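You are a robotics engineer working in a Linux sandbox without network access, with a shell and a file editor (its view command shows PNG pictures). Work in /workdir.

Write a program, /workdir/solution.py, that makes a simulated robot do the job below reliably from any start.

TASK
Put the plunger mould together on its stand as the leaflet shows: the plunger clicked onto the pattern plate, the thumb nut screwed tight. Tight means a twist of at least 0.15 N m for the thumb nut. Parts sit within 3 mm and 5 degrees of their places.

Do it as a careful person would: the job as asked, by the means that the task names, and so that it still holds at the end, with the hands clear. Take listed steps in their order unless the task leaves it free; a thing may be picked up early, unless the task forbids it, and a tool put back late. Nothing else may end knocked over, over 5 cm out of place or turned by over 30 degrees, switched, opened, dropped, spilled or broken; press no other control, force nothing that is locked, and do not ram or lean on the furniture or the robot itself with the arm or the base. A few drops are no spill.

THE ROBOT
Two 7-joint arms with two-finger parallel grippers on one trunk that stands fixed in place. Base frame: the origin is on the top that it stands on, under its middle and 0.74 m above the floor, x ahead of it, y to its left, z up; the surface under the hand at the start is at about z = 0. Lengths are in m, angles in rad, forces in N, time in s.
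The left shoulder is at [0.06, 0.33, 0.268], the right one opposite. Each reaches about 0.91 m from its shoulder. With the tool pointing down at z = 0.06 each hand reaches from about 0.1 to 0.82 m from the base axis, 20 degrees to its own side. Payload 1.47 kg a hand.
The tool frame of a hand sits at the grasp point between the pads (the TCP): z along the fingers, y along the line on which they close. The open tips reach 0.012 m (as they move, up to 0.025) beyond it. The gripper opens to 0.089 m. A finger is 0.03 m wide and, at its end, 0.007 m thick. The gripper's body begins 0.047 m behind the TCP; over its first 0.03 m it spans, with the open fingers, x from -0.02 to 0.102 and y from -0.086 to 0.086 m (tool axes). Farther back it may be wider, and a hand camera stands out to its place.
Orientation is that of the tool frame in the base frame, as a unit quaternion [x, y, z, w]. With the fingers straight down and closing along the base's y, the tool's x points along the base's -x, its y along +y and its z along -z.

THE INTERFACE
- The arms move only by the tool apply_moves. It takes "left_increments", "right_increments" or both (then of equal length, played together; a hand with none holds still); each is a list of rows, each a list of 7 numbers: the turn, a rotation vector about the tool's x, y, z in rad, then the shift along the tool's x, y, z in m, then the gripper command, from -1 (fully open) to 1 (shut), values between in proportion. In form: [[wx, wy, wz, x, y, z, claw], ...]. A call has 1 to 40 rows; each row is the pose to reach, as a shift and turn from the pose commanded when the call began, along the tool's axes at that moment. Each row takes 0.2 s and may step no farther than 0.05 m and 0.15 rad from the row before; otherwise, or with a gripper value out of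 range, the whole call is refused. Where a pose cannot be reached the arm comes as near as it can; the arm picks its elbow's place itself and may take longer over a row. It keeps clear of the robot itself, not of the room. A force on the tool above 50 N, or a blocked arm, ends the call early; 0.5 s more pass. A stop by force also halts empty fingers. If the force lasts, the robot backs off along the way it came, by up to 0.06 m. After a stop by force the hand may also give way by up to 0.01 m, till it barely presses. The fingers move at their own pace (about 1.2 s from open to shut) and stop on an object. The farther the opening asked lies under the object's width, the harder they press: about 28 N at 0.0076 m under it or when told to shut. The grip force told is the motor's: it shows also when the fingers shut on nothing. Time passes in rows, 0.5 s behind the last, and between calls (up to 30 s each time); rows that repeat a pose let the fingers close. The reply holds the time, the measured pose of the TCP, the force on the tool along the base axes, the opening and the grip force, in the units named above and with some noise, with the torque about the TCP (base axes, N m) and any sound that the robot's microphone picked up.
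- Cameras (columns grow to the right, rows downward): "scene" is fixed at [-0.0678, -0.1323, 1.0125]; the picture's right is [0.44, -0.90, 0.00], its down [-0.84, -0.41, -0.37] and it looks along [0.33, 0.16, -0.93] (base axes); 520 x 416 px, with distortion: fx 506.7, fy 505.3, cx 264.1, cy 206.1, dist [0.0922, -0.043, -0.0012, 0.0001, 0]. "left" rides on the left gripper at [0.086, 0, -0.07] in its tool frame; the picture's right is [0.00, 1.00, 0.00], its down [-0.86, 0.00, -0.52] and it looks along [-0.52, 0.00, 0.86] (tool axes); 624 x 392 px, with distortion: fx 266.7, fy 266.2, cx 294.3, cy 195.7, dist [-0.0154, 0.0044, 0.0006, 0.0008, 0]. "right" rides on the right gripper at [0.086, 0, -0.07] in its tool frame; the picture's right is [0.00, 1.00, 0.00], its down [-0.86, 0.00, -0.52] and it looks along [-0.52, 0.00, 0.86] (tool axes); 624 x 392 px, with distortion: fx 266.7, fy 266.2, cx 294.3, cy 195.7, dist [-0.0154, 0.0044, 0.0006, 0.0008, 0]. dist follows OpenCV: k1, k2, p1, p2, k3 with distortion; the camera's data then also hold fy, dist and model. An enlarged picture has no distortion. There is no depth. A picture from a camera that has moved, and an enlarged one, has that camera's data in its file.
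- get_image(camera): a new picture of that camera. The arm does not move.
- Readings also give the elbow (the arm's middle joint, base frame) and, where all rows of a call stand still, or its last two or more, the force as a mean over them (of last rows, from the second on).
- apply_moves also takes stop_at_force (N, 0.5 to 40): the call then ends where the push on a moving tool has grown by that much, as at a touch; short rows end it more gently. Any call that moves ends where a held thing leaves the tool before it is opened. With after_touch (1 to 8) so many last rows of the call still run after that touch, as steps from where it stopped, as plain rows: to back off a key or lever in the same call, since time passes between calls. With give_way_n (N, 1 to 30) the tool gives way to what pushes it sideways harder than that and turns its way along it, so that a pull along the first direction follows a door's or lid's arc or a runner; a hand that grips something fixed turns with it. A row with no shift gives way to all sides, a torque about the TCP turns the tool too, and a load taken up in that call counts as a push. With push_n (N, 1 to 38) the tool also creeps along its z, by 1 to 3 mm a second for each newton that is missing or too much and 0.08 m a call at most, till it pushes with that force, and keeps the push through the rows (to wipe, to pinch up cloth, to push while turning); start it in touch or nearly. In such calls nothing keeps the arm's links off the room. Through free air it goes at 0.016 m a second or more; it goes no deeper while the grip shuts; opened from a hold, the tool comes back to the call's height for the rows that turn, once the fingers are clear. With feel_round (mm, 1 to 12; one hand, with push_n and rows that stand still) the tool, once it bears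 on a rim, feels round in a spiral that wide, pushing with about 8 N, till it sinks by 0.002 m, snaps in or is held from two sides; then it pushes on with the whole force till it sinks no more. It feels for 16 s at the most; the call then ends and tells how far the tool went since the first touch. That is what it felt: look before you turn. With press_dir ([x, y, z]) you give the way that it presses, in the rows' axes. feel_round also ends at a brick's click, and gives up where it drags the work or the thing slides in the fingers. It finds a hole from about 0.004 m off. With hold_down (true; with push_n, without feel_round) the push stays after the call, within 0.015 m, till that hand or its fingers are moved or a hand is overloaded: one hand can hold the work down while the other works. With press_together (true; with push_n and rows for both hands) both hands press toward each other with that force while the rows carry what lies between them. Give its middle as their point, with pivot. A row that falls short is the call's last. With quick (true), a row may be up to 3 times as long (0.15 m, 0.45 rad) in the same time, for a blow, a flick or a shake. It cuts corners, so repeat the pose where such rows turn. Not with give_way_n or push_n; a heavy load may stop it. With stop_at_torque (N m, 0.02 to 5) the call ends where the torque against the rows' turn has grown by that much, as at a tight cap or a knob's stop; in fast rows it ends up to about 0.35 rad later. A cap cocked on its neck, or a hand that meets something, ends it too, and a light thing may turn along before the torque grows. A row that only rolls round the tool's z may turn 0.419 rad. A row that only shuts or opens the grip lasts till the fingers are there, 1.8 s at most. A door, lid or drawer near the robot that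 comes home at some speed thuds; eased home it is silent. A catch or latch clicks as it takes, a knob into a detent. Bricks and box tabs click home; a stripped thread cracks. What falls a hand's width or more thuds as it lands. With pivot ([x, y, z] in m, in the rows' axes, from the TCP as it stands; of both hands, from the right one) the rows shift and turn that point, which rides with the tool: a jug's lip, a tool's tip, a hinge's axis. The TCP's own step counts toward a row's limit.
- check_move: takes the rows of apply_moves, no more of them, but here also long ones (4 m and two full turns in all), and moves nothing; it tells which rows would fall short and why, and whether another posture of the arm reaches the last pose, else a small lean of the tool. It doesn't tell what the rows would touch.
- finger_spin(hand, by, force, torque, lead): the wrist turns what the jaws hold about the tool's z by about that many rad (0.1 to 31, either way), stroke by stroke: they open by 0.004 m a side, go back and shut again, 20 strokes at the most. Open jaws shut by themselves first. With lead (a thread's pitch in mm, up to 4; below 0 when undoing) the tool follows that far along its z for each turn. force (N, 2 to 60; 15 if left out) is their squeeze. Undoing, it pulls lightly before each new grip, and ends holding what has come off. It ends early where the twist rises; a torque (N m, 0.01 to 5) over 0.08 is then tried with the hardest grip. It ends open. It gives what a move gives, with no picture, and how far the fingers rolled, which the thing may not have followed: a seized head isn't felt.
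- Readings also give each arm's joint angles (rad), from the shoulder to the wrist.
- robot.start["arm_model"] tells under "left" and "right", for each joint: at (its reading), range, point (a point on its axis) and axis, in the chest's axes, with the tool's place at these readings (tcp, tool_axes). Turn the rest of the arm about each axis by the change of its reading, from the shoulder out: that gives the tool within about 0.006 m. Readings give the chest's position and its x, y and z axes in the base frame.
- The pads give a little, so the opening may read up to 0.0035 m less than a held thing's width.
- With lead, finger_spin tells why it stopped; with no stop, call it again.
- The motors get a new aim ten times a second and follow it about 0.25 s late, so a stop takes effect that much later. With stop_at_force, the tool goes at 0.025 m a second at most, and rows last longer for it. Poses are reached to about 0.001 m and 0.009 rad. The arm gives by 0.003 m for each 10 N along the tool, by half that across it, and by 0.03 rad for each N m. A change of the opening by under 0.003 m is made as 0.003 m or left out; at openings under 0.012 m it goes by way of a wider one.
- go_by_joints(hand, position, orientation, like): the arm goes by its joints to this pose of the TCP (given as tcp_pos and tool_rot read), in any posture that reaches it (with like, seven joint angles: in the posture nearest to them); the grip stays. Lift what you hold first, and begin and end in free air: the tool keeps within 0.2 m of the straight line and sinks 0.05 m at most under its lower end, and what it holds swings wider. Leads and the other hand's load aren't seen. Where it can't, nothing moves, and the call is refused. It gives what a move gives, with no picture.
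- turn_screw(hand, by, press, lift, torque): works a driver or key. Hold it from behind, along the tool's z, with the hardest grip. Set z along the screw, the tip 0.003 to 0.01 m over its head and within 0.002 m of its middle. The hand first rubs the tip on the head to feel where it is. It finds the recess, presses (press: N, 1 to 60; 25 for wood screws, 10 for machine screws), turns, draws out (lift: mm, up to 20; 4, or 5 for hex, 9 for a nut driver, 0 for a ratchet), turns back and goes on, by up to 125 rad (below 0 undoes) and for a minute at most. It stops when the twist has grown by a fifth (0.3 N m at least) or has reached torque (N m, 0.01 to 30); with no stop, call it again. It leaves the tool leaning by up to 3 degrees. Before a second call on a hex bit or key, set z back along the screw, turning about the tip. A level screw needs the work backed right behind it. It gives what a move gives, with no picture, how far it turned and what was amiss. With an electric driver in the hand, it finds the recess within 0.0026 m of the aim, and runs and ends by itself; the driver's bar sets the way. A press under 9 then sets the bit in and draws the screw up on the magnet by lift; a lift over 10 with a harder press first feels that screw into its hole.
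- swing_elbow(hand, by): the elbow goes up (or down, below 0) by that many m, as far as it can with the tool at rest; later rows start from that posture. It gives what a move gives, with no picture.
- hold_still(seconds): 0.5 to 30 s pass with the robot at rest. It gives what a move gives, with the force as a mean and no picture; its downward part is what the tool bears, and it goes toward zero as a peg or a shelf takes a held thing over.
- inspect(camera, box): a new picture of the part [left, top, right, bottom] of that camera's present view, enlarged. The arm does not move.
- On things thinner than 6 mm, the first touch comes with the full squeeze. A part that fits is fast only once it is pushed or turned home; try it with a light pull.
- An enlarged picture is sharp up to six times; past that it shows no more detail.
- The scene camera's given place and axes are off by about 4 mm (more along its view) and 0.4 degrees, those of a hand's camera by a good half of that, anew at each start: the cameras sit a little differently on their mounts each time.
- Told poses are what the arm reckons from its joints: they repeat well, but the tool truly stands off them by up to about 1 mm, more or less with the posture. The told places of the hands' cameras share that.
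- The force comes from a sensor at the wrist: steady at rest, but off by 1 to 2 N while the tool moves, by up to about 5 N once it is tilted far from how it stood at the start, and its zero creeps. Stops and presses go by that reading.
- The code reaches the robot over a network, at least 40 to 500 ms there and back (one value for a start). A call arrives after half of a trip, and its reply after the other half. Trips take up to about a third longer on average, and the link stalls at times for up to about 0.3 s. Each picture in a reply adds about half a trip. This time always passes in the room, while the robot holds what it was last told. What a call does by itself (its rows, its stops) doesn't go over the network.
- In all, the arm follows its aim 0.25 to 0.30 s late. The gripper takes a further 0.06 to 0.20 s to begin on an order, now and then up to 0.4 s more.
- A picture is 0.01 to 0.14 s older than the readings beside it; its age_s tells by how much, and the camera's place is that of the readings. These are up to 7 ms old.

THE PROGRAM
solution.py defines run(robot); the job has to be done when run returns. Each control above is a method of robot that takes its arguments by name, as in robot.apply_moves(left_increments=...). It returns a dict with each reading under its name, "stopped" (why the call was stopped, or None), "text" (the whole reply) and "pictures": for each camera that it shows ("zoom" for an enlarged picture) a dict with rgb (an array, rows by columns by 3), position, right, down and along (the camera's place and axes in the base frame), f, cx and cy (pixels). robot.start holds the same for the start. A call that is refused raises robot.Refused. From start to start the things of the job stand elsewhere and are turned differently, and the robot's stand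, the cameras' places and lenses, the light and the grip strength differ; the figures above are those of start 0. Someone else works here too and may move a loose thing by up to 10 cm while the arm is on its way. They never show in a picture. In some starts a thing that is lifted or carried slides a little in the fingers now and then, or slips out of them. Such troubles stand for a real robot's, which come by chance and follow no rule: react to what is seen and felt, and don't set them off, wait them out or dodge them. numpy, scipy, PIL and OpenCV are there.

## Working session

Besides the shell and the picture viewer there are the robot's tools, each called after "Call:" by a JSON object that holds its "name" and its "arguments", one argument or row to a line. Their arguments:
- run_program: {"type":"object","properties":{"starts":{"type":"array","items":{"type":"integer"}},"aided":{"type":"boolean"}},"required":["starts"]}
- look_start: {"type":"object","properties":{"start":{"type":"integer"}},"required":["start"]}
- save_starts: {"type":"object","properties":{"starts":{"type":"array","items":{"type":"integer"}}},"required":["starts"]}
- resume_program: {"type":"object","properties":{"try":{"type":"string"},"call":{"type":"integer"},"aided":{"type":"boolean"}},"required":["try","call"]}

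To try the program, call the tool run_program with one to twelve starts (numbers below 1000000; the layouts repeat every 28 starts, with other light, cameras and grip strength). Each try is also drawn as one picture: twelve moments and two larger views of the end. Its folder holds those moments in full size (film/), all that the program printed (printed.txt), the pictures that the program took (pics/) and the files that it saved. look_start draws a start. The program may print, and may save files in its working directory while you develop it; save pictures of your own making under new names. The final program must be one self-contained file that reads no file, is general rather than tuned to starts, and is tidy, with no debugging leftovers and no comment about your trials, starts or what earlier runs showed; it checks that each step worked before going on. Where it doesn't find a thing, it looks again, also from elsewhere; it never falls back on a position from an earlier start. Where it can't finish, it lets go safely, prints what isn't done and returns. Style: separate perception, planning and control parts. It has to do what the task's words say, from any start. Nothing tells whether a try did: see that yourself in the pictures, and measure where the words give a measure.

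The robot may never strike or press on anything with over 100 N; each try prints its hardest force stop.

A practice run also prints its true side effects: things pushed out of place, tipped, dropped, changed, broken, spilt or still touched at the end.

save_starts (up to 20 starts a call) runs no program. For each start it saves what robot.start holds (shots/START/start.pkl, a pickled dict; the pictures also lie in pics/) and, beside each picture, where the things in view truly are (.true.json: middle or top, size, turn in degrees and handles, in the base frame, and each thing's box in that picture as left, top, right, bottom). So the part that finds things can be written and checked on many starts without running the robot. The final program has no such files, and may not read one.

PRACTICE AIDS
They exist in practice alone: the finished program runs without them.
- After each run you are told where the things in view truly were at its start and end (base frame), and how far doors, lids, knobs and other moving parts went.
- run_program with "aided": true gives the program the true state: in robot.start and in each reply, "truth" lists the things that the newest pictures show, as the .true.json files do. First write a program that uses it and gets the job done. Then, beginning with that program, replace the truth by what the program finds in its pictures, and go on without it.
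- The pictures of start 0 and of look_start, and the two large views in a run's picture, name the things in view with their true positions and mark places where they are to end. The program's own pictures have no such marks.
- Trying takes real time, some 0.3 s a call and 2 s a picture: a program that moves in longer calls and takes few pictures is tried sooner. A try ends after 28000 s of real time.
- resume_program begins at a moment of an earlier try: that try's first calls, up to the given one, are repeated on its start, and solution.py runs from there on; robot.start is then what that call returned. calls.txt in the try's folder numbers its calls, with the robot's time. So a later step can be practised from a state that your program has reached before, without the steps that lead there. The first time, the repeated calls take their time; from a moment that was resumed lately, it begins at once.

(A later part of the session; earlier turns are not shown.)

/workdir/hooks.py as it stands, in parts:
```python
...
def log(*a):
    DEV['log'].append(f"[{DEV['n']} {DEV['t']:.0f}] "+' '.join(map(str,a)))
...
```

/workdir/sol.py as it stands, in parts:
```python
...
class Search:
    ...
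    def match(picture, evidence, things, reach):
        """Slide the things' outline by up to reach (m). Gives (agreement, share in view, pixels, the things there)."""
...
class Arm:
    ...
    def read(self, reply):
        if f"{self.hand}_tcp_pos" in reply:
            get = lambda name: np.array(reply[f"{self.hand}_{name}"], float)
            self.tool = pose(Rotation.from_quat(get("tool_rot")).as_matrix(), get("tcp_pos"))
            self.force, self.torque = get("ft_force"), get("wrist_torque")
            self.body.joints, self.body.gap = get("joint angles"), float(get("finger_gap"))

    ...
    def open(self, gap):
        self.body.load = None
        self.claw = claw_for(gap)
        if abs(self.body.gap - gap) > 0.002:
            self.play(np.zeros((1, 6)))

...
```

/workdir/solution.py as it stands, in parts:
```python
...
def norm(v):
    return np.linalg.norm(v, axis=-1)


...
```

```bash
cd /workdir; cat src/00_head.py src/10_things.py src/50_arm.py; cat hooks.py lg.sh
```

```text
"""Put the plunger mould together on its stand with a two-armed robot.

The file has five parts: geometry, what is known of the things, perception
(pictures to poses), planning (poses to postures and paths) and control (the
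robot's calls). The job at the end ties them together.
"""
import functools
import itertools
from dataclasses import dataclass, replace

import cv2
import numpy as np
from scipy.sparse.csgraph import dijkstra
from scipy.spatial.transform import Rotation

HANDS = ("left", "right")
X, Y, Z = np.eye(3)


class Trouble(Exception):
    """A step did not work out; it may be tried again."""


class Refusal(Trouble):
    """The robot refused a call, and nothing moved."""


# =============================================================================
# Geometry: poses are 4 x 4 matrices, alone or in stacks
# =============================================================================

def norm(v):
    return np.linalg.norm(v, axis=-1)


def unit(v):
    return v / np.maximum(norm(v), 1e-12)[..., None]


def wrap(angle, period=2 * np.pi):
    return (angle + period / 2) % period - period / 2


def heading(angle):
    return np.array([np.cos(angle), np.sin(angle), 0.0])


def pose(rotation=np.eye(3), position=(0, 0, 0)):
    matrix = np.eye(4)
    matrix[:3, :3], matrix[:3, 3] = rotation, position
    return matrix


def shift(vector):
    return pose(position=vector)


def turn(vector):
    return pose(Rotation.from_rotvec(vector).as_matrix())


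def turned_about(frame, vector, point):
    """The pose after a turn about an axis through a point, both in the base frame."""
    return shift(point) @ turn(vector) @ shift(-np.asarray(point)) @ frame


def inverse(frame):
    return np.linalg.inv(frame)


def carry(frame, points):
    """Points given in a frame, expressed in the frame's parent."""
    return np.asarray(points) @ np.swapaxes(frame[..., :3, :3], -1, -2) + frame[..., None, :3, 3]


def place_of(frame):
    return frame[..., :3, 3]


def axis_of(frame):
    return frame[..., :3, 2]


def rotation_vector(frame):
    return Rotation.from_matrix(frame[..., :3, :3]).as_rotvec()


def angle_between(a, b):
    return np.arccos(np.clip(np.sum(unit(a) * unit(b), -1), -1, 1))


def segment_distance(points, a, b):
    along = np.clip((points - a) @ (b - a) / max((b - a) @ (b - a), 1e-12), 0, 1)
    return norm(points - a - along[..., None] * (b - a))


# =============================================================================
# The things: each has its origin in the middle of its underside, z along its axis
# =============================================================================

UPRIGHT, LYING, UPSIDE_DOWN = 0.0, np.pi / 2, np.pi
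SQUARE = ((1, 1), (-1, 1), (-1, -1), (1, -1))
LOBE_DEPTH = 0.001


@dataclass(frozen=True, eq=False)
class Kind:
    """A body of revolution, or a bar or block if it has sides."""
    name: str
    colour: str
    outline_mm: tuple               # (radius, height) from the bottom up
    tilts: tuple = (UPRIGHT,)       # the leans of its axis in which it can rest
    sides: tuple = ()               # half length and half width
    hole_mm: float = 0              # half the width of the hole in its top
    blunt_mm: tuple = ()            # corners of the outline that show no edge, nor does the wall above them
    lobes: int = 0                  # round its widest part
    coloured: tuple = (0, 1)        # the heights between which it has its colour

    @property
    def outline(self):
        return np.array(self.outline_mm) / 1000

    @property
    def height(self):
        return self.outline[-1, 1]

    @property
    def radius(self):
        return self.outline[:, 0].max()

    def ring(self, radius, height):
        """The corners of its cross-section at a corner of the outline."""
        if self.sides:
            return np.array([(x * self.sides[0], y * self.sides[1], height) for x, y in SQUARE])
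        points = circle(radius, height, int(np.clip(radius * 6000, 24, 96)))
        if self.lobes and radius == self.radius:
            points[:, :2] *= 1 - LOBE_DEPTH / radius * np.sin(self.lobes / 2 * np.arctan2(points[:, 1:2], points[:, :1])) ** 2
        return points

    def holes(self):
        half = self.hole_mm / 1000
        square = np.array([(x * half, y * half, self.height) for x, y in SQUARE])
        return [square if self.sides else circle(half, self.height, 32)] if half else []

    def pieces(self, heights=(0, 1)):
        """Clouds of points whose convex hulls make up the body."""
        if self.sides:
            return [np.r_[self.ring(0, 0), self.ring(0, self.height)]]
        return [np.r_[circle(*low, 20), circle(*high, 20)] for low, high in itertools.pairwise(self.outline)
                if heights[0] <= low[1] < high[1] <= heights[1]]

    def resting(self, xy, yaw=0.0, tilt=UPRIGHT):
        """Its pose on the table, with its middle over xy."""
        frame = turn(Z * yaw) @ turn(Y * tilt)
        lowest = np.min(self.outline[:, 1] * np.cos(tilt) - self.outline[:, 0] * np.sin(tilt))
        middle = axis_of(frame) * self.height / 2
        return shift([xy[0] - middle[0], xy[1] - middle[1], -lowest]) @ frame

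    def contains(self, points, skin=0.0):
        """Which points, given in its own frame, lie deeper inside than skin."""
        height = points[..., 2]
        within = (height > skin) & (height < self.height - skin)
        if self.sides:
            return within & np.all(np.abs(points[..., :2]) < np.subtract(self.sides, skin), -1)
        radii, heights = self.outline[:, 0], self.outline[:, 1] + 1e-9 * np.arange(len(self.outline))
        wall = np.minimum(np.interp(height - skin, heights, radii), np.interp(height + skin, heights, radii))
        return within & (norm(points[..., :2]) < wall - skin - LOBE_DEPTH * bool(self.lobes))


def circle(radius, height, count):
    angles = np.arange(count) * 2 * np.pi / count
    return np.c_[radius * np.cos(angles), radius * np.sin(angles), np.full(count, height)]


STAND = Kind("stand", "dark or wood", ((45, 0), (45, 14), (22.5, 14), (22.5, 48), (16.5, 48), (14.5, 52)))
PLATE = Kind("pattern plate", "pink", ((23.4, 0), (23.4, 11.6), (5.75, 11.6), (5.75, 17.8), (5.25, 19.4)))
PLUNGER = Kind("plunger", "green", ((23.25, 0), (23.25, 10.8), (4.6, 10.8), (4.6, 84), (3.4, 84), (3.4, 98), (3, 98), (3, 108.8), (2, 110)),
               tilts=(np.radians(101.8), UPRIGHT), blunt_mm=((3.4, 84), (3.4, 98)), coloured=(0, 0.085))
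BARREL = Kind("barrel", "grey", ((27.5, 0), (27.5, 64), (11, 64), (11, 74)), (UPRIGHT, LYING), hole_mm=5.6)
SPRING = Kind("spring", "grey", ((7, 0), (7.5, 0.8), (7.5, 44), (7, 45)), (UPRIGHT, LYING), blunt_mm=((7, 0), (7, 45)))
COLLAR = Kind("collar", "yellow", ((11.85, 0), (11.85, 10)), hole_mm=6.45)
HANDLE = Kind("handle", "green", ((41.5, 0), (41.5, 14)), sides=(0.0395, 0.0106), hole_mm=3.8)
NUT = Kind("thumb nut", "pink", ((7, 0), (7, 4.85), (13.95, 4.85), (13.95, 17), (11, 19)), lobes=8)
SHANK = Kind("square shank", "grey", ((5, 0), (5, 14)), sides=(0.0035, 0.0035))
BLOCK = Kind("peg block", "wood", ((42.5, 0), (42.5, 12)), sides=(0.03, 0.03))
TUB = Kind("tub", "yellow", ((55, 0), (55, 112), (56, 112), (56, 128)), coloured=(0.11, 1))
PARTS = (PLATE, PLUNGER, BARREL, SPRING, COLLAR, HANDLE, NUT)
# The height of each part's underside over the table in the finished mould.
SEAT = {STAND: 0.0, PLATE: 0.048, PLUNGER: 0.060, BARREL: 0.014, SPRING: 0.088, COLLAR: 0.133, HANDLE: 0.144, NUT: 0.158}
# The leaflet's easel, seen from its side: (back from its front edge, height); and its width.
EASEL, EASEL_WIDTH = np.array([(0, 0), (0.134, 0.265), (0.14, 0.265), (0.193, 0)]), 0.42


@dataclass(frozen=True, eq=False)
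class Thing:
    """A kind of thing at a pose."""
    kind: Kind
    frame: np.ndarray

    @property
    def middle(self):
        return place_of(self.frame) + axis_of(self.frame) * self.kind.height / 2

    @property
    def tilt(self):
        return angle_between(axis_of(self.frame), Z)

    @property
    def top(self):
        return place_of(self.frame) + axis_of(self.frame) * self.kind.height

    @property
    def rest(self):
        """The tilt of the way of resting that it is nearest to."""
        return min(self.kind.tilts, key=lambda tilt: abs(tilt - self.tilt))

    @property
    def yaw(self):
        return np.arctan2(-self.frame[0, 1], self.frame[1, 1])

    def pieces(self, heights=(0, 1)):
        return [carry(self.frame, piece) for piece in self.kind.pieces(heights)]

    def moved(self, by):
        return Thing(self.kind, by @ self.frame)

    def contains(self, points, skin=0.0):
        return self.kind.contains((points - place_of(self.frame)) @ self.frame[:3, :3], skin)



# =============================================================================
# Control: the robot's calls
# =============================================================================

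GIVE = 0.0003       # how far the arm gives along the tool for each newton
SHUT = 1.0


def claw_for(gap):
    return float(max(1 - 2 * gap / FULL_GAP, -1))


class Rig:
    """The robot, with the newest readings of both arms."""

    def __init__(self, robot):
        self.robot = robot
        self.arms = {hand: Arm(self, hand, robot.start) for hand in HANDS}
        self.sounds = []

    def call(self, control, **arguments):
        try:
            reply = getattr(self.robot, control)(**arguments)
        except self.robot.Refused as refusal:
            raise Refusal(f"the robot refused a call: {refusal}") from None
        for arm in self.arms.values():
            arm.read(reply)
        self.sounds += [line for line in reply["text"].splitlines() if line.startswith("heard")]
        return reply

    def rest(self):
        """Let the arms come to rest, and take steady readings."""
        self.call("hold_still", seconds=0.5)

    def robot_balls(self):
        """Centres and radii of balls that cover the robot in pictures."""
        arms = [replace(arm.body, load=None).balls() for arm in self.arms.values()]
        balls = np.vstack([np.vstack(arms) * (1, 1, 1, 1.1) + (0, 0, 0, 0.003), balls_along(MAST, 0.6) + (0, 0, 0, 0.005),
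                           [(*arm.body.chain.foot, 0.072) for arm in self.arms.values()]])
        return balls[:, :3], balls[:, 3]


class Arm:
    """One arm with its gripper and camera."""

    def __init__(self, rig, hand, start):
        self.rig, self.hand = rig, hand
        self.body = Body(Chain(start, hand), np.zeros(7), FULL_GAP)
        self.claw, self.grip = -1.0, None
        self.lens, self.mount, self.balance = start["pictures"][hand], CAMERA, None
        self.tool = self.force = self.torque = None
        self.read(start)

    def read(self, reply):
        if f"{self.hand}_tcp_pos" in reply:
            get = lambda name: np.array(reply[f"{self.hand}_{name}"], float)
            self.tool = pose(Rotation.from_quat(get("tool_rot")).as_matrix(), get("tcp_pos"))
            self.force, self.torque = get("ft_force"), get("wrist_torque")
            self.body.joints, self.body.gap = get("joint angles"), float(get("finger_gap"))

    @property
    def held(self):
        """The load, in the base frame."""
        return self.body.load.moved(self.tool)

    def picture(self):
        return self.rig.call("get_image", camera=self.hand)["pictures"][self.hand]

    def close_up(self, points, margin):
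        """An enlarged picture of the points, with a margin (m) round them."""
        whole = Picture(self.lens, self.tool @ self.mount)
        pixels, border = whole.project(points), margin * whole.focal[0] / whole.depth(points).min()
        size = (whole.width, whole.height)
        low, high = np.clip(pixels.min(0) - border, 0, size), np.clip(pixels.max(0) + border, 0, size)
        if (high - low).min() < 12:
            raise Trouble("what was to be looked at is out of view")
        reply = self.rig.call("inspect", camera=self.hand, box=[int(edge) for edge in (*low, *high)])
        return Picture(reply["pictures"]["zoom"], self.tool @ self.mount)

    def fingers(self):
        return finger_blocks(self.tool, self.body.gap)

    def play(self, rows, **options):
        """Run rows of (turn, shift, claw); without a claw the grip stays as it is."""
        rows = [[*map(float, row), self.claw][:7] for row in rows]
        self.claw = rows[-1][6]
        return self.checked(self.rig.call("apply_moves", **{f"{self.hand}_increments": rows}, **options), bool(options))

    def checked(self, reply, may_stop):
        load = self.body.load
        if load and (self.body.gap < 0.6 * self.grip.width or "left the tool" in (reply["stopped"] or "")):
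            self.body.load = None
            raise Trouble(f"the {load.kind.name} slipped out of the fingers")
        if reply["stopped"] and not may_stop:
            raise Trouble(f"the {self.hand} arm was stopped: {reply['stopped']}")
        return reply

    def miss(self, target):
        """The turn and shift that lead to a pose, in the tool frame."""
        change = inverse(self.tool) @ target
        return np.r_[rotation_vector(change), place_of(change)]

    def rows_to(self, target, stride=0.02, twist=0.14):
        """Rows that lead straight to a pose, each by a stride (m) or twist (rad) at most."""
        change = self.miss(target)
        count = int(np.clip(np.ceil(max(norm(change[:3]) / twist, norm(change[3:]) / stride)), 1, 40))
        return np.linspace(0, change, count + 1)[1:]

    def confirm(self, target):
        left = self.miss(target)
        if norm(left[3:]) > 0.005 or norm(left[:3]) > 0.05:
            raise Trouble(f"the {self.hand} arm falls short of a pose")

    def move(self, target):
        """Go straight to a pose through free air."""
        self.play(self.rows_to(target))
        self.confirm(target)

    def rise(self, height):
        """Go straight up, as far as the arm can."""
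        self.play(self.rows_to(shift(Z * height) @ self.tool))

    def feel(self, target, force=3.0, stride=0.003):
        """Go slowly toward a pose until something is touched; tells whether it was."""
        touched = bool(self.play(self.rows_to(target, stride), stop_at_force=force)["stopped"])
        if not touched:
            self.confirm(target)
        return touched

    def roll(self, angle, twist=0.14, **options):
        """Roll about the tool's axis; tells whether that was stopped."""
        count = int(np.ceil(abs(angle) / twist))
        return bool(self.play(np.linspace(0, (0, 0, angle, 0, 0, 0), count + 1)[1:], **options)["stopped"])

    def regrip(self, target, gap):
        """Open, go to a pose and shut again. Gives the torque that was read with open fingers."""
        self.open(gap)
        self.move(target)
        unloaded = self.torque
        self.shut()
        return unloaded

    def press(self, force, **options):
        """Push straight down with a force."""
        down = [float(part) for part in -Z @ self.tool[:3, :3]]
        return self.play(np.zeros((5, 6)), push_n=force, press_dir=down, **options)

    def ease(self, unloaded):
        """Take a downward push off, till the force reads as it did in free air."""
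        for _ in range(3):
            push = (self.force - unloaded)[2]
            if push < 2.0:
                return
            self.play(self.rows_to(shift(Z * GIVE * push) @ self.tool))

    def follow(self, postures):
        """Go by the joints through postures, in short legs."""
        chain = self.body.chain
        for start, end in itertools.pairwise(postures):
            legs = int(np.ceil(np.max(np.abs(end - start) / (0.7, 0.7, 0.7, 0.7, 0.7, 0.7, 1.6)) + 1e-6))
            for joints in np.linspace(start, end, legs + 1)[1:]:
                tool = chain.tool(joints)
                self.checked(self.rig.call("go_by_joints", hand=self.hand, position=place_of(tool).tolist(), like=joints.tolist(),
                                           orientation=Rotation.from_matrix(tool[:3, :3]).as_quat().tolist()), False)

    def open(self, gap):
        self.body.load = None
        self.claw = claw_for(gap)
        if abs(self.body.gap - gap) > 0.002:
            self.play(np.zeros((1, 6)))

    def shut(self):
        self.claw = SHUT
        self.play(np.zeros((1, 6)))
import pickle, time, traceback
np.set_printoptions(precision=1, suppress=True, linewidth=200)
NAMES={STAND:'mould stand',PLATE:'pattern plate',PLUNGER:'plunger',BARREL:'mould barrel',SPRING:'coil spring',COLLAR:'spring collar',HANDLE:'cross handle',NUT:'thumb nut',BLOCK:'peg block',TUB:'sealed corn starch tub'}
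DEV={'truth':{},'t':0,'n':0,'rec':[],'log':[],'job':None}
def log(*a):
    DEV['log'].append(f"[{DEV['n']} {DEV['t']:.0f}] "+' '.join(map(str,a)))
def say(*a):
    log(*a); print(DEV['log'][-1])
_call=Rig.call
def call(self,control,**kw):
    DEV['n']+=1
    try: r=_call(self,control,**kw)
    except Trouble as e: say('REFUSED',control,e); raise
    DEV['t']=r.get('t',DEV['t'])
    if 'truth' in r and control in('inspect','get_image'): DEV['truth']={t['name']:t for t in r['truth']}; DEV.setdefault('alltruth',{}).update(DEV['truth'])
    if control not in('inspect','get_image','hold_still'):
        h=kw.get('hand') or ('left' if 'left_increments' in kw else 'right'); a=self.arms[h]
        extra=[l for l in r['text'].split('\n') if l and not l.startswith(('t:','left_','right_','chest ','head pan','left joints allow','right joints allow','stops so','hardest'))]
        o={k:v for k,v in kw.items() if k in('stop_at_force','push_n','feel_round','stop_at_torque')}
        log(h[0],control[:5],len(kw.get(h+'_increments',[])),o or '','p',a.tool[:3,3]*1000,'F',a.force,'T',(a.torque*100).round(),'g',round(a.body.gap*1000,1),
            *([f"dq {np.abs(a.body.joints-kw['like']).max():.2f}"] if 'like' in kw else []),*[e[:150] for e in extra])
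    return r
Rig.call=call
def plain(t): return (t.kind.name,t.frame) if t.kind.name!='finger' else ('finger',t.frame)
def spy(name):
    f=globals()[name]
    def g(picture,part,*a,**k):
        a+=tuple(k.values()); DEV['share']=None; out=f(picture,part,*a)
        ps=part if isinstance(part,list) else [part]
        DEV['rec'].append(dict(fn=name,n=DEV['n'],rgb=picture.rgb,position=picture.position,axes=picture.axes,focal=picture.focal,centre=picture.centre,
            parts=[plain(p) for p in ps],args=[[plain(t) for t in x] if isinstance(x,list) else x for x in a],truth=DEV['truth'],islist=isinstance(part,list)))
        m=f"{name[8:]} {ps[-1].kind.name} share {DEV['share']:.2f}"
        if isinstance(out,Thing):
            m+=f" moved {(out.middle-part.middle)*1000} tilt {np.degrees(out.tilt):.1f}"
            t=DEV['truth'].get(NAMES.get(out.kind))
            if out.kind is SHANK and 'plunger' in DEV['truth']: m+=f" yawerr {wrap(np.degrees(out.yaw)-DEV['truth']['plunger']['yaw'],90):.0f}"
            if t: m+=f" err {(out.middle-t['centre'])*1000} truetilt {t['tilt']}"+(f" yawerr {wrap(np.degrees(out.yaw)-t['yaw'],180):.0f}" if out.kind.sides else '')
        elif out is not None:
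            m+=f" moved {out*1000}"; t=DEV['truth'].get(NAMES.get(ps[-1].kind))
            if t: m+=f" err {(ps[-1].middle+out-t['centre'])*1000}"
        else: m+=' NONE'
        log(m); return out
    globals()[name]=g
_measure=measure
def measure(*a):
    r=_measure(*a); DEV['share']=r[1]; return r
for n in [n for n in list(globals()) if n.startswith('measure_')]: spy(n)
_transfer=Planner.transfer
def transfer(self,part):
    t=_transfer(self,part); log('PLAN',part.kind.name,t.pick.hand,t.grip.slant,f'{t.pick.cost:.1f} {t.drop.cost:.1f}','final' if t.final else t.drop.part.middle*1000); return t
Planner.transfer=transfer
_tight=Planner.tightening
def tightening(self,y):
    h,t=_tight(self,y); log('PLAN hold',h.hand,f'{np.degrees(angle_between(axis_of(h.poses[-1]),-Z)):.0f} {h.cost:.1f} {t.cost:.1f} yaw {np.degrees(y):.0f} to {np.degrees(h.part.yaw):.0f}'); return h,t
Planner.tightening=tightening
_cs=colour_share
def colour_share(p,b,part):
    v=_cs(p,b,part); log('colour',part.kind.name,f'{v:.2f}'); return v
_wl=Planner.workload
def workload(self,st):
    n=len(DEV['log']); v=_wl(self,st); del DEV['log'][n:]; log('workload',st.middle*1000,f'{v:.1f}'); return v
Planner.workload=workload
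_ts=Job.take_stock
def take_stock(self,views):
    _ts(self,views); T=DEV.get('alltruth',{}); m='STOCK'
    for k,n in NAMES.items():
        t={**self.world.loose,**self.world.mould}.get(k)
        if n in T and (k in self.world.loose or k is STAND or t is None):
            e=norm(t.middle-T[n]['centre'])*1000 if t else 999
            if e>6: m+=f" {k.name}: err {e:.0f} true {np.array(T[n]['centre'])*1000} tilt {T[n]['tilt']};"
    log(m)
Job.take_stock=take_stock
_init=Trouble.__init__
def init(self,*a): _init(self,*a); log('TROUBLE',*a)
Trouble.__init__=init
_run=run
def run(robot):
    try: _run(robot)
    except Exception: say(traceback.format_exc()[-500:])
    finally:
        print('calls',DEV['n'],'t',DEV['t'],'cpu',round(time.process_time()))
        open('log.txt','w').write('\n'.join(DEV['log'])+'\n')
        for r in DEV['rec']: r['rgb']=cv2.imencode('.png',r['rgb'])[1]
        pickle.dump(DEV['rec'],open('rec.pkl','wb'))
_tg=Job.tighten
def tighten(self):
    _tg(self); T=DEV['truth']
    if all(k in T for k in('plunger','cross handle','thumb nut')): print('FINAL yaw',wrap(T['plunger']['yaw']-T['cross handle']['yaw'],90),'nut z',T['thumb nut']['foot_top_z'][0],'last T',[l.split('T [')[1].split(']')[0].split()[-1] for l in DEV['log'] if ' apply 1 ' in l and float(l.split(' g ')[1].split()[0])<30][-5:])
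Job.tighten=tighten
#!/bin/bash
# lg.sh RUN from to
awk -v a=$2 -v b=$3 '{n=substr($1,2)+0} n>=a && n<=b' runs/$1/log.txt | sed "s/'stop_at_force'/sf/; s/'stop_at_torque'/st/; s/stopped in row/STOP/; s/ (\(left\|right\) hand)//; s/apply/ap/; s/  */ /g" | cut -c1-${4:-130}
```

```bash
cd /workdir; for s in 3 21 2 18; do echo == $s; cat runs/035_start$s/printed.txt | head -30; grep -n "PLAN hold\|TROUBLE" runs/035_start$s/log.txt | cut -c1-110; done
```

```text
== 3
A step went wrong: no hand can take the spring.
A step went wrong: no hand can take the spring.
A step went wrong: the thumb nut does not get tight.
A step went wrong: the thumb nut does not get tight.
A step went wrong: the thumb nut does not get tight.
FINAL yaw -8.0 nut z 0.158 last T ['23.', '40.', '3.', '37.', '35.']
The mould is put together and the thumb nut is tight.
calls 1355 t 1851.6 cpu 115
138:[140 238] TROUBLE no hand can take the spring
155:[163 270] TROUBLE no hand can take the spring
332:[340 572] PLAN hold left 75 0.6 1.0 yaw -85 to -160
583:[588 875] TROUBLE the thumb nut does not get tight
605:[616 913] PLAN hold left 75 0.3 0.9 yaw -159 to -159
851:[860 1217] TROUBLE the thumb nut does not get tight
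873:[888 1254] PLAN hold left 75 0.3 0.8 yaw -161 to -161
1118:[1131 1557] TROUBLE the thumb nut does not get tight
1140:[1159 1594] PLAN hold left 75 0.3 1.1 yaw -163 to -163
== 21
A step went wrong: the thumb nut does not get tight.
FINAL yaw -5.0 nut z 0.158 last T ['4.', '22.', '22.', '42.', '43.']
The mould is put together and the thumb nut is tight.
calls 715 t 1146.4 cpu 115
255:[242 416] PLAN hold right 75 0.8 1.3 yaw -125 to 85
572:[556 876] TROUBLE the thumb nut does not get tight
597:[587 921] PLAN hold right 75 0.4 1.6 yaw 87 to 87
== 2
A step went wrong: the pattern plate slipped out of the fingers.
A step went wrong: the pattern plate does not go on.
A step went wrong: the pattern plate does not go on.
A step went wrong: the pattern plate does not go on.
A step went wrong: the pattern plate does not go on.
A step went wrong: the pattern plate slipped out of the fingers.
A step went wrong: the pattern plate does not go on.
A step went wrong: the pattern plate slipped out of the fingers.
A step went wrong: the thumb nut does not get tight.
A step went wrong: the thumb nut does not get tight.
A step went wrong: the thumb nut does not get tight.
FINAL yaw -7.0 nut z 0.158 last T ['17.', '17.', '18.', '20.', '21.']
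The mould is put together and the thumb nut is tight.
calls 1748 t 2801.0 cpu 150
47:[52 99] TROUBLE the pattern plate slipped out of the fingers
117:[128 297] TROUBLE the pattern plate does not go on
194:[212 506] TROUBLE the pattern plate does not go on
272:[297 716] TROUBLE the pattern plate does not go on
349:[381 922] TROUBLE the pattern plate does not go on
355:[387 929] TROUBLE the pattern plate slipped out of the fingers
425:[463 1122] TROUBLE the pattern plate does not go on
430:[467 1128] TROUBLE the pattern plate slipped out of the fingers
664:[697 1483] PLAN hold right 75 0.7 0.5 yaw 24 to 129
929:[959 1823] TROUBLE the thumb nut does not get tight
952:[988 1866] PLAN hold right 75 0.4 0.6 yaw 129 to 129
1188:[1222 2150] TROUBLE the thumb nut does not get tight
1214:[1254 2195] PLAN hold right 75 0.5 0.7 yaw 128 to 128
1452:[1490 2473] TROUBLE the thumb nut does not get tight
1473:[1517 2510] PLAN hold right 75 0.4 0.6 yaw 127 to 127
== 18
A step went wrong: the fingers missed the pattern plate.
A step went wrong: the right arm falls short of a pose.
FINAL yaw -7.0 nut z 0.158 last T ['20.', '20.', '19.', '36.', '41.']
The mould is put together and the thumb nut is tight.
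calls 577 t 1121.0 cpu 85
26:[30 61] TROUBLE the fingers missed the pattern plate
297:[297 543] PLAN hold left 75 0.5 0.4 yaw -155 to -155
359:[357 680] TROUBLE the right arm falls short of a pose
380:[384 721] PLAN hold left 75 0.7 0.6 yaw -159 to -144
```

```bash
cd /workdir; ./lg.sh 035_start21 262 420 120 | grep -v " ap 1 p\| go_by" | head -70
```

```text
[262 451] l ap 9 p [261. 354.9 246.8] F [0.7 0.5 0.1] T [-7. 10. 1.] g 41.5
[264 452] mould collar share 0.83 moved [ 0.2 -0.6 -0. ] err [ 1.4 -0.4 0. ]
[264 452] mould stand share 0.92 moved [ 0. 0.3 -0. ] err [1.7 0.8 0. ]
[264 452] mould collar share 0.76 moved [-0.1 0. -0. ] err [ 1.3 -0.4 0. ]
[265 452] yaw handle share 0.64 moved [0.3 0.9 0.1] tilt 0.1 err [1.6 0.5 0.1] truetilt 1 yawerr 2
[274 467] mould collar share 0.94 moved [-0.9 1. -0. ] err [0.4 0.6 0. ]
[274 467] mould stand share 0.00 NONE
[274 467] mould collar share 0.95 moved [-0. 0. -0.] err [0.4 0.6 0. ]
[275 470] r ap 3 p [252.3 287.9 145.2] F [-2.6 2.4 1.9] T [-41. -8. -37.] g 39.4
[276 473] r ap 8 {sf: 3.0} p [254.8 317.6 145.4] F [-2.6 2.3 1.7] T [-38. -8. -37.] g 39.4
[280 477] mould thumb nut share 0.59 moved [ 1. -0.7 -0. ] err [ 0.5 -0.2 0. ]
[281 479] l ap 2 p [257.3 361.4 215.6] F [0.6 0.1 0.3] T [-1. 11. 2.] g 41.5
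[282 481] l ap 8 {sf: 3.0} p [257.2 360.5 186. ] F [0.6 0.3 0.3] T [-4. 11. 1.] g 41.5
[284 486] l ap 12 {'push_n': 5, st: 0.2} p [257.6 360.5 185.7] F [-0.7 0.8 3.3] T [-8. 6. 3.] g 26.9
[286 490] l ap 12 p [257.7 360.7 184.3] F [0.9 0.6 0.2] T [-9. 16. 1.] g 41.5
[288 495] l ap 12 {'push_n': 5, st: 0.2} p [258. 360.8 184.2] F [-0.7 0.9 5.1] T [1. 9. 3.] g 26.9
[290 500] l ap 12 p [256.5 360.8 183.9] F [ 0.6 -0.1 1. ] T [ 1. 11. 2.] g 41.5
[292 505] l ap 12 {'push_n': 5, st: 0.2} p [257.5 361.2 183.7] F [-0.3 0.9 5.5] T [10. 20. 3.] g 26.9
[294 510] l ap 12 p [257.1 360.7 184.1] F [0.6 0.4 0.5] T [-6. 11. 2.] g 41.5
[296 514] l ap 12 {'push_n': 5, st: 0.2} p [256.9 361.1 184. ] F [ 0.3 -0.1 3.9] T [ 5. 26. 3.] g 26.9
[298 518] l ap 12 p [257.5 360.5 186.1] F [0.8 0.5 0.4] T [-7. 14. 1.] g 41.5
[300 523] l ap 12 {'push_n': 5, st: 0.2} p [257.7 360.5 185.6] F [-2.4 1.1 5.5] T [-1. 21. 3.] g 26.9
[302 528] l ap 12 p [257.5 360.3 183.8] F [0.5 0.5 0.7] T [-7. 8. 0.] g 41.5
[304 533] l ap 12 {'push_n': 5, st: 0.2} p [257.4 360.5 183.7] F [-2.1 0.7 3.3] T [-5. 28. 4.] g 26.9
[306 538] l ap 12 p [258.3 360.9 184.3] F [0.5 0.6 0.5] T [-8. 9. 0.] g 41.5
[308 542] l ap 12 {'push_n': 5, st: 0.2} p [257.9 360.6 184.1] F [-2.4 1.1 2.9] T [-1. 14. 4.] g 26.9
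[310 547] l ap 12 p [258.4 361.1 184.2] F [0.7 0.8 0.6] T [-11. 13. 1.] g 41.5
[312 552] l ap 12 {'push_n': 5, st: 0.2} p [257.6 360.8 184. ] F [-1.6 -0.9 3.4] T [-10. 23. 4.] g 26.9
[314 556] l ap 12 p [257.7 361.1 185.9] F [1.1 0.5 1.1] T [-9. 18. 1.] g 41.5
[316 560] l ap 12 {'push_n': 5, st: 0.2} p [258.2 361. 185.6] F [-2.2 0.6 5.4] T [-12. 14. 3.] g 26.9
[318 565] l ap 12 p [257.5 360.9 184.4] F [0.6 0.3 0.5] T [-4. 10. 1.] g 41.5
[320 570] l ap 12 {'push_n': 5, st: 0.2} p [257.5 361. 184. ] F [-0.3 -0.4 3.7] T [ 1. 12. 4.] g 26.9
[322 575] l ap 12 p [257.4 360.7 185.8] F [0.5 0.3 0.8] T [-4. 9. 1.] g 41.5
[324 579] l ap 12 {'push_n': 5, st: 0.2} p [257.3 360.9 185.5] F [-0.5 0.7 3.9] T [-11. 25. 4.] g 26.9
[326 584] l ap 12 p [257.1 360.4 186.2] F [0.8 0.3 0.8] T [-4. 13. 1.] g 41.5
[328 588] l ap 12 {'push_n': 5, st: 0.2} p [257.5 360.7 185.7] F [-0.8 0.6 5.9] T [-9. 21. 3.] g 27.2
[330 593] l ap 12 p [257.4 360.5 183.7] F [0.4 0.5 0.6] T [-7. 7. 1.] g 42.2
[332 598] l ap 12 {'push_n': 5, st: 0.2} p [257.4 361. 183.7] F [-1.3 -0.7 5.8] T [-6. 17. 4.] g 26.9
[334 603] l ap 12 p [257.3 361. 184.1] F [0.8 0.2 0.2] T [-3. 14. 2.] g 41.5
[336 607] l ap 12 {'push_n': 5, st: 0.2} p [257.4 361. 184. ] F [-0.6 0.3 4.1] T [-6. 17. 3.] g 26.9
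[338 612] l ap 12 p [257.6 360.6 186. ] F [0.8 0.6 0.4] T [-9. 13. 1.] g 42.2
[340 616] l ap 12 {'push_n': 5, st: 0.2} p [258.1 360.8 185.1] F [-2.5 -0.1 4.9] T [-6. 13. 3.] g 27.2
[342 621] l ap 12 p [257.2 361.3 184.5] F [0.8 0.3 0.6] T [-4. 14. 1.] g 42.2
[344 626] l ap 12 {'push_n': 5, st: 0.2} p [257.8 361.4 183.9] F [-0.6 -0.2 5.1] T [12. 10. 3.] g 27.2
[346 630] l ap 12 p [256.8 360.7 183.2] F [0.3 0.6 0.5] T [-9. 8. 1.] g 42.2
[348 635] l ap 12 {'push_n': 5, st: 0.2} p [257.6 360.9 183.7] F [0.2 0.6 0.5] T [-9. 1. 2.] g 27.2 STOP 12: the torque 
[350 639] l ap 11 p [258. 360.7 185.7] F [0.3 0.4 0.6] T [-6. 7. 1.] g 42.2
[353 645] l ap 12 p [257.3 360.7 185.8] F [0.5 0.4 0.8] T [-6. 9. 1.] g 41.5
[355 650] l ap 12 p [257.6 360.6 185.8] F [1.1 0.5 0.8] T [-7. 7. -2.] g 26.9
[357 654] l ap 12 p [257.8 360.7 186.2] F [0.4 0.1 0.7] T [-3. 8. 1.] g 41.5
[359 659] l ap 12 p [257.9 360.9 186.5] F [-1. 1.3 3.6] T [-10. 14. -1.] g 26.9
[361 663] l ap 12 p [258. 360.9 185.5] F [0.5 0.4 0.6] T [-6. 11. 1.] g 41.5
[363 668] l ap 12 p [257.9 361.1 185.8] F [0.2 0.3 0.3] T [-9. 8. -1.] g 26.9
[365 672] l ap 12 p [257.6 360.6 185.7] F [0.7 0.2 0.6] T [-3. 12. 1.] g 41.5
[367 677] l ap 12 p [257.4 360.2 185.8] F [1.7 2.5 0.6] T [-10. 5. -2.] g 26.9
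[369 681] l ap 11 {'push_n': 5, st: 0.2} p [257.8 360.2 185.5] F [-0.9 3. 6.7] T [-5. 20. 2.] g 26.9
[371 686] l ap 12 p [257.1 360.8 183.5] F [0.7 0.8 1. ] T [-11. 13. 1.] g 41.5
[373 690] l ap 12 {'push_n': 5, st: 0.2} p [257.6 361. 183.7] F [0.3 0.6 1.2] T [-12. 6. 0.] g 26.9 STOP 10: the torque 
[375 693] l ap 8 p [257.2 360.4 185.4] F [0. 0.9 0.6] T [-15. 3. 1.] g 41.5
[408 728] l ap 12 p [257.3 360.8 185.7] F [0.3 0.5 0.4] T [-7. 8. 0.] g 41.5
```

```bash
cd /workdir; cat > tw.py <<'E'
import sys,re
# compact twist sequences of the tightening phase
for run in sys.argv[1:]:
    L=open(f'runs/{run}/log.txt').read().split('\n'); on=False; out=[]; print('==',run)
    for l in L:
        if 'PLAN hold' in l: on=True; out.append('\nHOLD')
        if not on: continue
        if 'TROUBLE' in l: out.append('TROUBLE')
        m=re.match(r'\[(\d+) \d+\] (\w) apply (\d+) (\{.*\})? ?p \[(.*?)\] F \[(.*?)\] T \[(.*?)\] g ([\d.]+)(.*)',l)
        if not m: continue
        n,h,rows,opt,p,F,T,g,rest=m.groups(); g=float(g); T=[float(x) for x in T.split()]
        if 24<g<31:
            if int(rows)>1: out.append(('P' if opt and 'push' in opt else 'R')+f'{T[2]:.0f}'+('!' if 'stopped' in rest else ''))
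            else: out.append(f'{T[2]:.0f}')
        elif g>38 and int(rows)>1 and out and out[-1]!='|': out.append('|')
    print(' '.join(out).replace(' | ','|'))
E
python tw.py 035_start21 035_start18 035_start3 035_start2
```

```text
== 035_start21

HOLD|1 1 R2|1 R1|2 P3|1 P3|2 P3|1 P3|1 P3|0 P4|0 P4|1 P4|0 P3|1 P4|1 P4|2 P3|1 P4|0 P3|1 P3|1 P3|1 P2!|0|0 R-2|1 R-1|1 R-1|1 R-2 1 P2|1 P0!|1 1 2 2 2 3 3 2 3 3 3 2 2 2 3 1 3 3 2 2 3 3 3 2 2 2 2 2 2|1 3 3 2 2 3 2 2 2 3 2 2 2 3 2 2 3 3 3 2 3 2 3 3 3 2 2 3|1 3 2 4 3 2 1 2 2 2 3 2 3 2 2 2 2 2 2 2 2 3 3 3 3 2 2 3|1 2 2 3 3 3 3 3 2 3 3 2 3 4 3 3 3 2 3 3 3 3 3 3 3 3 3 3|2 3 2 3 3 3 3 5 2 3 3 3 3 3 3 3 5 3 3 3 3 4 4 3 2 4 2 3|1 3 3 4 2 3 3 4 4 3 3 4 2 3 3 5 4 3 4 3 2 4 3 3 2 4 4 4 TROUBLE|
HOLD|2 P4|3 P4|2 P9|1 P12|2|0 R-3|3 R-1|2 R-2|0 R-1 1 P3|2 P4|1 P6|2 P15|3 2 14 13 14 15 17 15 15 13 15 17 17 16 17 17 20 19 20 19 22 22 21 22 22 20 23 18 23|4 22 22 42 43 |
== 035_start18

HOLD|0 P2|0 P1|0 P2|0 P2|0 P3|0 P2|0 P3|2 P4|3 P4|TROUBLE|
HOLD|-1 -1 R0|-1 R0|-1 -1 -1|0 P2|0 P1|0 P1|1 P1|1 P2|1 P2|1 P1|1 P2|1 P4|0 P2|1 P1|1 P1|1 P2|0 P2|0 P6|-1 P13|-2|1 R-7|1 R-2|0 R-3|-1 R-3 -2 P0|-1 P2|-1 P7|-1 P-12!|1 2 14 15 10 14 14 15 14 16 16 22 16 21 19 17 12 8 15 19 21 20 20 20 19 36 41 |
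== 035_start3

HOLD|-1 0 R0|0 P3|1 P-9!|-1|-1 R-2|0 R-2|0 R-1|-1 R0 -1 P1|-1 P-9!|-1 -1 0 2 1 1 2 2 2 2 1 1 2 1 1 1 1 2 2 1 1 2 2 2 1 1 1 1 2|-1 2 1 1 2 0 2 1 2 2 2 2 2 2 1 2 2 2 2 3 1 1 1 2 2 2 2 2|0 1 2 1 2 1 0 1 1 2 2 3 2 1 2 2 2 3 2 2 0 3 1 2 1 1 1 1|1 1 2 2 1 1 1 1 2 1 2 2 1 2 2 1 2 2 2 3 2 1 2 1 1 0 2 2|0 2 2 3 1 2 2 1 1 2 2 2 1 2 1 1 1 1 2 1 2 2 2 2 2 2 2 2|0 2 1 2 1 3 2 2 2 2 1 1 2 2 3 1 1 1 1 3 1 2 1 1 1 2 2 1 TROUBLE|
HOLD|0 P1|0 P3|-1 P-7!|0|-1 R-1|0 R-2|0 R-3|-1 R-3 2 P2|0 P1|-1 P-11!|0 -1 0 1 1 1 1 1 1 1 1 2 0 1 1 1 1 1 1 2 1 2 1 1 1 1 2 1 2|0 1 2 1 2 1 2 1 2 2 1 0 0 1 1 1 2 2 1 0 2 1 2 2 1 1 2 1|-1 1 2 1 1 1 1 2 1 2 2 2 2 1 1 2 1 1 2 1 1 2 2 1 1 2 2 1|-2 1 2 2 1 2 2 1 0 2 1 2 1 0 1 2 1 2 1 0 2 1 1 2 1 1 2 2|0 2 1 2 2 2 2 2 2 1 2 2 2 3 3 2 0 2 1 2 1 1 2 2 1 2 1 2|0 1 2 2 2 2 2 2 2 2 1 2 2 2 1 2 2 2 2 1 2 2 2 1 1 1 2 2 TROUBLE|
HOLD|1 P2|1 P5|1 P0!|0|0 R0|0 R-2|0 R-2|-1 R-2 -1 P2|0 P6|0 P12|0 0 2 1 3 1 2 2 3 2 3 2 1 1 2 1 3 2 2 2 1 1 2 2 2 2 1 1 2|0 4 2 2 2 2 1 3 2 2 2 2 2 2 3 1 2 2 3 2 2 1 2 2 1 2 3 3|0 3 4 1 1 2 2 2 2 2 2 2 1 3 2 2 2 1 2 2 2 3 2 2 2 1 1 3|-1 2 2 1 2 2 3 2 1 2 2 3 3 1 2 1 2 2 3 3 2 1 1 1 2 2 1 2|-1 2 3 3 3 2 2 1 2 3 2 3 2 2 2 2 2 2 3 3 2 3 3 3 3 3 1 3|1 2 2 2 2 2 2 2 2 2 3 3 3 3 3 2 2 2 3 2 3 2 2 3 1 2 3 2 TROUBLE|
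HOLD|1 P2|1 P-12!|-1|0 R1|0 R0|-1 R-3|1 R-2 -1 P3|0 P-4!|0 0 2 1 1 2 0 0 2 3 2 2 2 2 1 3 1 3 1 1 3 2 2 2 1 2 2 1 2|1 1 1 3 2 3 3 2 3 3 2 3 3 2 4 3 5 6 4 5 6 6 7 5 7 7 7 9|1 7 7 8 7 11 8 7 10 7 8 12 8 11 10 9 11 10 8 9 13 10 11 11 11 10 15 18|2 13 17 14 12 13 13 14 13 15 14 16 16 16 19 19 16 18 17 18 19 20 20 22 20 20 23 40|3 37 35 |
== 035_start2

HOLD|-1 -1 R-1|0 P0|-2 P3|0 P2|-2 P4|2 P-10!|-1|-1 R-3|-2 R-3|-1 R-2|-1 R-3 2 P1|-2 P1|-2 P-7!|-2 -3 -1 0 0 0 0 -1 0 0 1 0 0 0 0 1 -1 1 0 0 -1 0 0 1 0 0 0 0 1|-2 0 0 1 -1 0 0 1 0 -1 1 1 -1 1 0 0 0 1 0 0 1 0 -1 -1 0 0 1 0|-1 1 0 1 1 -1 0 0 1 1 1 0 0 1 0 1 0 1 0 0 0 0 1 1 1 1 1 0|0 0 0 1 1 1 0 0 -1 0 0 0 0 1 1 0 1 0 1 0 1 1 1 1 2 1 1 1|-1 0 1 0 1 1 0 1 1 1 0 1 0 0 1 -1 0 0 0 0 0 1 1 0 2 1 1 1|-1 0 1 1 -1 1 0 1 1 0 1 0 0 0 0 0 0 1 1 0 0 1 1 1 0 0 1 1 TROUBLE|
HOLD|-1 P0|-1 P-10!|-3|-2 R-5|-1 R-4|-2 R-5|-2 R-5 -4 P0|-1 P9|-3 -2 -1 -1 0 0 0 0 0 1 0 -1 0 0 -1 1 0 -1 0 -1 0 0 0 1 -1 0 -1 1 1|-2 0 -1 -1 -1 0 1 0 0 -1 0 1 -1 0 0 -1 0 0 1 0 0 1 0 -1 0 1 -1 0|-1 0 0 -1 0 1 1 -1 2 0 1 1 0 0 0 0 1 1 0 1 0 0 1 0 1 0 1 -1|-3 -1 -1 0 1 1 -1 0 0 -1 -1 1 0 -1 -1 -1 -2 0 -1 -1 -2 0 0 -1 -1 0 -1 -1|-2 -1 -2 -1 -1 -1 -1 0 0 -1 -1 0 -1 0 0 0 0 -1 0 0 0 -1 0 -2 0 0 -1 -1|-2 -1 -2 1 0 -2 -1 -1 -2 -1 -1 -1 0 -1 -1 -1 -1 0 -1 0 0 1 -1 -1 0 -1 -1 -1 TROUBLE|
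HOLD|-3 P0|-1 P-5!|-2|0 R-3|-2 R-3|-2 R-5|-2 R-4 -1 P0|-1 P-3! -3 -2 -2 -2 -2 0 1 -1 -1 0 1 0 0 1 1 0 1 1 0 1 -1 0 0 1 0 0 1 0 0|-1 0 0 0 0 1 1 1 0 -1 -1 1 1 0 0 2 -1 1 0 1 1 1 0 0 -1 1 0 -1|-2 -1 0 0 0 0 1 -1 0 1 1 0 0 0 0 0 0 1 0 1 1 0 0 2 0 0 1 0|-1 0 0 -1 0 1 -1 0 1 1 1 0 0 -1 1 1 0 1 -1 1 0 1 0 0 1 0 1 -1|-3 0 -1 -1 0 1 0 0 1 1 1 0 1 0 0 0 1 0 1 0 0 1 1 0 0 0 0 1|-2 0 1 1 0 1 -1 3 1 1 0 0 1 1 1 1 0 1 1 0 1 2 1 0 0 0 1 0 TROUBLE|
HOLD|-2 P2|0 P-2!|-1|-1 R-1|-3 R-4|-3 R-3|-3 R-3 0 P1|-1 P-3|1 P-3!|-2 -2 0 0 1 0 -1 0 1 1 0 0 1 0 0 1 -1 1 1 1 -1 0 1 1 1 1 0 0 1|-1 0 0 0 1 0 0 0 0 -1 -2 -1 -1 0 0 0 -1 0 0 0 0 1 1 2 2 1 0 1|-2 -1 -1 1 0 1 0 0 0 0 -1 1 0 2 1 2 1 2 1 1 4 3 4 3 3 5 3 5|-2 4 5 4 3 6 5 7 6 4 6 6 7 7 6 9 6 8 8 6 9 8 11 11 10 10 12 9|-1 11 10 9 10 9 11 11 15 11 11 12 13 14 15 14 13 14 15 15 12 11 4 12 17 15 17 17|-1 17 17 18 20 21 |
```

```bash
cd /workdir; cat exp.py | head -70; grep -n "" runs/035_start21/calls.txt | sed -n '608,640p' | cut -c1-150; ./lg.sh 035_start21 596 625 110
```

```text
def run(robot):
    arms=[H(robot,'left'),H(robot,'right')]; out=[]
    st={k:v for k,v in robot.start.items()}
    for a in arms:
        p=np.array([*a.p[:2],max(a.p[2],.36)]); q,e=a.k.ik(p,a.R,a.q); a.jgo(p,a.R,q)
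    for a in arms:
        q=a.q.copy(); sg=-np.sign(q[6]); first=np.clip(q[6]*-sg,1.8,2.9)*-sg
        for i in range(4):
            q[6]=first+sg*i*np.pi/2; p,R,_,_=a.k.fk(q); r=a.jgo(p,R,q)
            out.append((a.h,robot.get_image(camera=a.h),r))
    pickle.dump((st,out),open('survey.pkl','wb'))
608:608 958.9 s hold_still
609:609 959.1 s inspect
610:610 960.5 s apply_moves
611:611 962.8 s apply_moves
612:612 964.3 s apply_moves
613:613 967.4 s apply_moves
614:614 969.1 s apply_moves
615:615 972.2 s apply_moves
616:616 973.7 s apply_moves
617:617 976.8 s apply_moves
618:618 978.1 s apply_moves
619:619 981.2 s apply_moves
620:620 982.7 s apply_moves
621:621 986.2 s apply_moves
622:622 988.0 s apply_moves
623:623 991.1 s apply_moves
624:624 992.6 s apply_moves
625:625 996.9 s apply_moves
626:626 998.6 s apply_moves
627:627 1001.7 s apply_moves
628:628 1003.2 s apply_moves
629:629 1004.5 s apply_moves
630:630 1007.7 s apply_moves
631:631 1009.2 s apply_moves
632:632 1012.3 s apply_moves
633:633 1013.6 s apply_moves
634:634 1016.7 s apply_moves
635:635 1018.2 s apply_moves
636:636 1021.3 s apply_moves
637:637 1022.6 s apply_moves
638:638 1025.7 s apply_moves
639:639 1027.2 s apply_moves
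640:640 1030.4 s apply_moves
[596 941] l go_by 0 p [266.8 405.4 320.6] F [0.3 0.9 0.5] T [-13. 8. 1.] g 41.5 dq 0.01
[597 943] r go_by 0 p [455.9 168.6 202.5] F [-0.8 0.5 0. ] T [ -7. -10. -1.] g 40.1 dq 0.03
[598 944] r go_by 0 p [387.2 240.6 107.9] F [-1.4 0.9 0.5] T [-18. -18. -8.] g 40.1 dq 0.04
[599 946] r go_by 0 p [302.7 273.7 110.8] F [-2.2 1.6 1.2] T [-32. -22. -22.] g 40.1 dq 0.06
[600 948] r go_by 0 p [251.9 251.6 200. ] F [-2.7 2.2 1.6] T [-37. -8. -38.] g 40.1 dq 0.03
[601 949] r go_by 0 p [252.4 252.1 160.4] F [-2.5 2.6 1.1] T [-31. -8. -36.] g 40.1 dq 0.06
[603 950] mould collar share 0.97 moved [ 0.2 -0.2 -0. ] err [0.4 0.9 0. ]
[603 950] mould stand share 0.00 NONE
[603 950] mould collar share 0.97 moved [ 0. -0. -0.] err [0.4 0.9 0. ]
[604 953] r ap 2 p [252.7 286.9 144.9] F [-2.2 2.2 1.4] T [-34. -8. -31.] g 40.1
[605 955] r ap 8 {sf: 3.0} p [254.8 316.9 145.1] F [-2.4 2.5 1.3] T [-34. -8. -34.] g 40.1
[606 956] r ap 1 p [254.8 316.9 145.3] F [-2.7 2.4 1.5] T [-36. -7. -36.] g 22.1
[607 958] l go_by 0 p [260.7 357.5 247.2] F [0.7 0.6 1.1] T [-9. 16. 2.] g 41.5 dq 0.01
[609 959] mould thumb nut share 0.49 NONE
[609 959] colour thumb nut 0.93
[610 960] l ap 2 p [257.6 360.4 215.5] F [0.2 0.8 0.8] T [-12. 8. 2.] g 41.5
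[611 963] l ap 8 {sf: 3.0} p [257.6 361.4 185.6] F [0.7 1. 1. ] T [-14. 16. 2.] g 41.5
[612 964] l ap 1 p [257.5 361.3 185.6] F [0.7 0.7 1.1] T [-12. 17. 2.] g 26.9
[613 967] l ap 12 {'push_n': 5, st: 0.2} p [258.1 361.1 185.5] F [1.3 0.2 5. ] T [-3. 20. 4.] g 26.9
[614 969] l ap 1 p [258.1 361.5 185.5] F [0.7 0.8 1. ] T [-11. 16. 2.] g 41.5
[615 972] l ap 12 p [256.9 360.6 184.1] F [0.9 0.6 1. ] T [-9. 19. 2.] g 41.5
[616 974] l ap 1 p [257.1 360.8 184.3] F [1.5 2.4 1.4] T [-13. 12. 3.] g 26.5
[617 977] l ap 12 {'push_n': 5, st: 0.2} p [257.4 361. 184.2] F [2.8 2.4 3.8] T [-16. 19. 4.] g 26.5
[618 978] l ap 1 p [256.9 360.1 182.3] F [0.1 0.7 1.3] T [-12. 15. 3.] g 42.5
[619 981] l ap 12 p [256.5 361.2 185.6] F [0.7 0.8 0.7] T [-12. 16. 1.] g 42.5
[620 983] l ap 1 p [256.6 361.2 184.9] F [0.8 1.3 0.5] T [-7. 13. 2.] g 26.5
[621 986] l ap 12 {'push_n': 5, st: 0.2} p [258.1 361.3 184.8] F [1.5 0.8 5.9] T [-6. 24. 9.] g 26.5
[622 988] l ap 1 p [258.4 361.3 184.8] F [0.6 0.8 0.6] T [-11. 14. 1.] g 42.5
[623 991] l ap 12 p [256.2 361.2 182.8] F [0.5 0.5 0.6] T [-9. 13. 1.] g 42.5
[624 993] l ap 1 p [256.3 361.2 183.8] F [1.4 2.4 1.2] T [-11. 11. 1.] g 26.5
[625 997] l ap 12 {'push_n': 5, st: 0.2} p [258. 361.7 183.5] F [2.8 2.2 5.6] T [-5. 19. 12.] g 26.5
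```

```bash
cd /workdir; cat > xh.py <<'E'
import numpy as np
from scipy.spatial.transform import Rotation as Ro
class H:
    def __init__(s,robot,hand):
        s.r,s.h=robot,hand; s.read(robot.start); s.home=s.T.copy(); s.zero=s.tq; s.out=[]; s.claw=1
    def read(s,r):
        s.T=np.eye(4); s.T[:3,:3]=Ro.from_quat(r[s.h+'_tool_rot']).as_matrix(); s.T[:3,3]=r[s.h+'_tcp_pos']; s.tq=r[s.h+'_wrist_torque'][2]; s.last=r
    def play(s,rows,**k):
        r=s.r.apply_moves(**{s.h+'_increments':[[*map(float,x),s.claw] for x in rows]},**k); s.read(r); return r
    def roll(s,a,**k):
        n=int(np.ceil(abs(a)/.14)); return s.play(np.linspace(0,(0,0,a,0,0,0),n+1)[1:],**k)
    def ang(s): return Ro.from_matrix((np.linalg.inv(s.home)@s.T)[:3,:3]).as_rotvec()[2]
    def regrip(s,a=0):
        s.claw=1-2*.042/.089; s.play(np.zeros((1,6)))
        G=s.home.copy(); G[:3,:3]=G[:3,:3]@Ro.from_rotvec([0,0,a]).as_matrix()
        D=np.linalg.inv(s.T)@G; d=np.r_[Ro.from_matrix(D[:3,:3]).as_rotvec(),D[:3,3]]
        n=max(1,int(np.ceil(np.linalg.norm(d[:3])/.14))); s.play(np.linspace(0,d,n+1)[1:]); s.zero=s.tq
        s.claw=1; s.play(np.zeros((1,6))); s.out.append('|')
    def tw(s): return s.tq-s.zero
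    def yaw(s):
        T={t['name']:t for t in s.r.get_image(camera='scene')['truth']}
        if 'plunger' not in T or 'cross handle' not in T: T={t['name']:t for t in s.r.get_image(camera=s.h)['truth']}
        return (T['plunger']['yaw']-T['cross handle']['yaw']+45)%90-45
    def note(s,y=True): s.out.append(f"{s.tw()*100:.0f}"+(f"({s.yaw():.0f})" if y else ''))
    def flush(s,name): print(name,' '.join(s.out)); s.out=[]
def wrench(a,step,enough,y=True):
    for k in range(8):
        a.regrip()
        while a.ang()<1.5:
            a.roll(step if a.tw()>.14 else .2); a.note(y and (a.tw()>.25 or a.ang()>1.4))
            if a.tw()>enough: return
E
cat xh.py > solution.py; cat >> solution.py <<'E'
def run(robot):
    a=H(robot,'left'); a.note()
    for k in range(8):
        for j in range(3): a.roll(.52); a.note()
        if a.tw()>.1: break
        a.regrip()
    wrench(a,.03,.36); a.flush('A')
    for k in range(4): a.regrip(1.57); a.roll(-1.57); a.note()
    a.flush('back')
    for k in range(8):
        for j in range(3): a.roll(.52,push_n=5); a.note()
        if a.tw()>.1: break
        a.regrip()
    wrench(a,.03,.36); a.flush('B')
E
```

```text
(no output)
```

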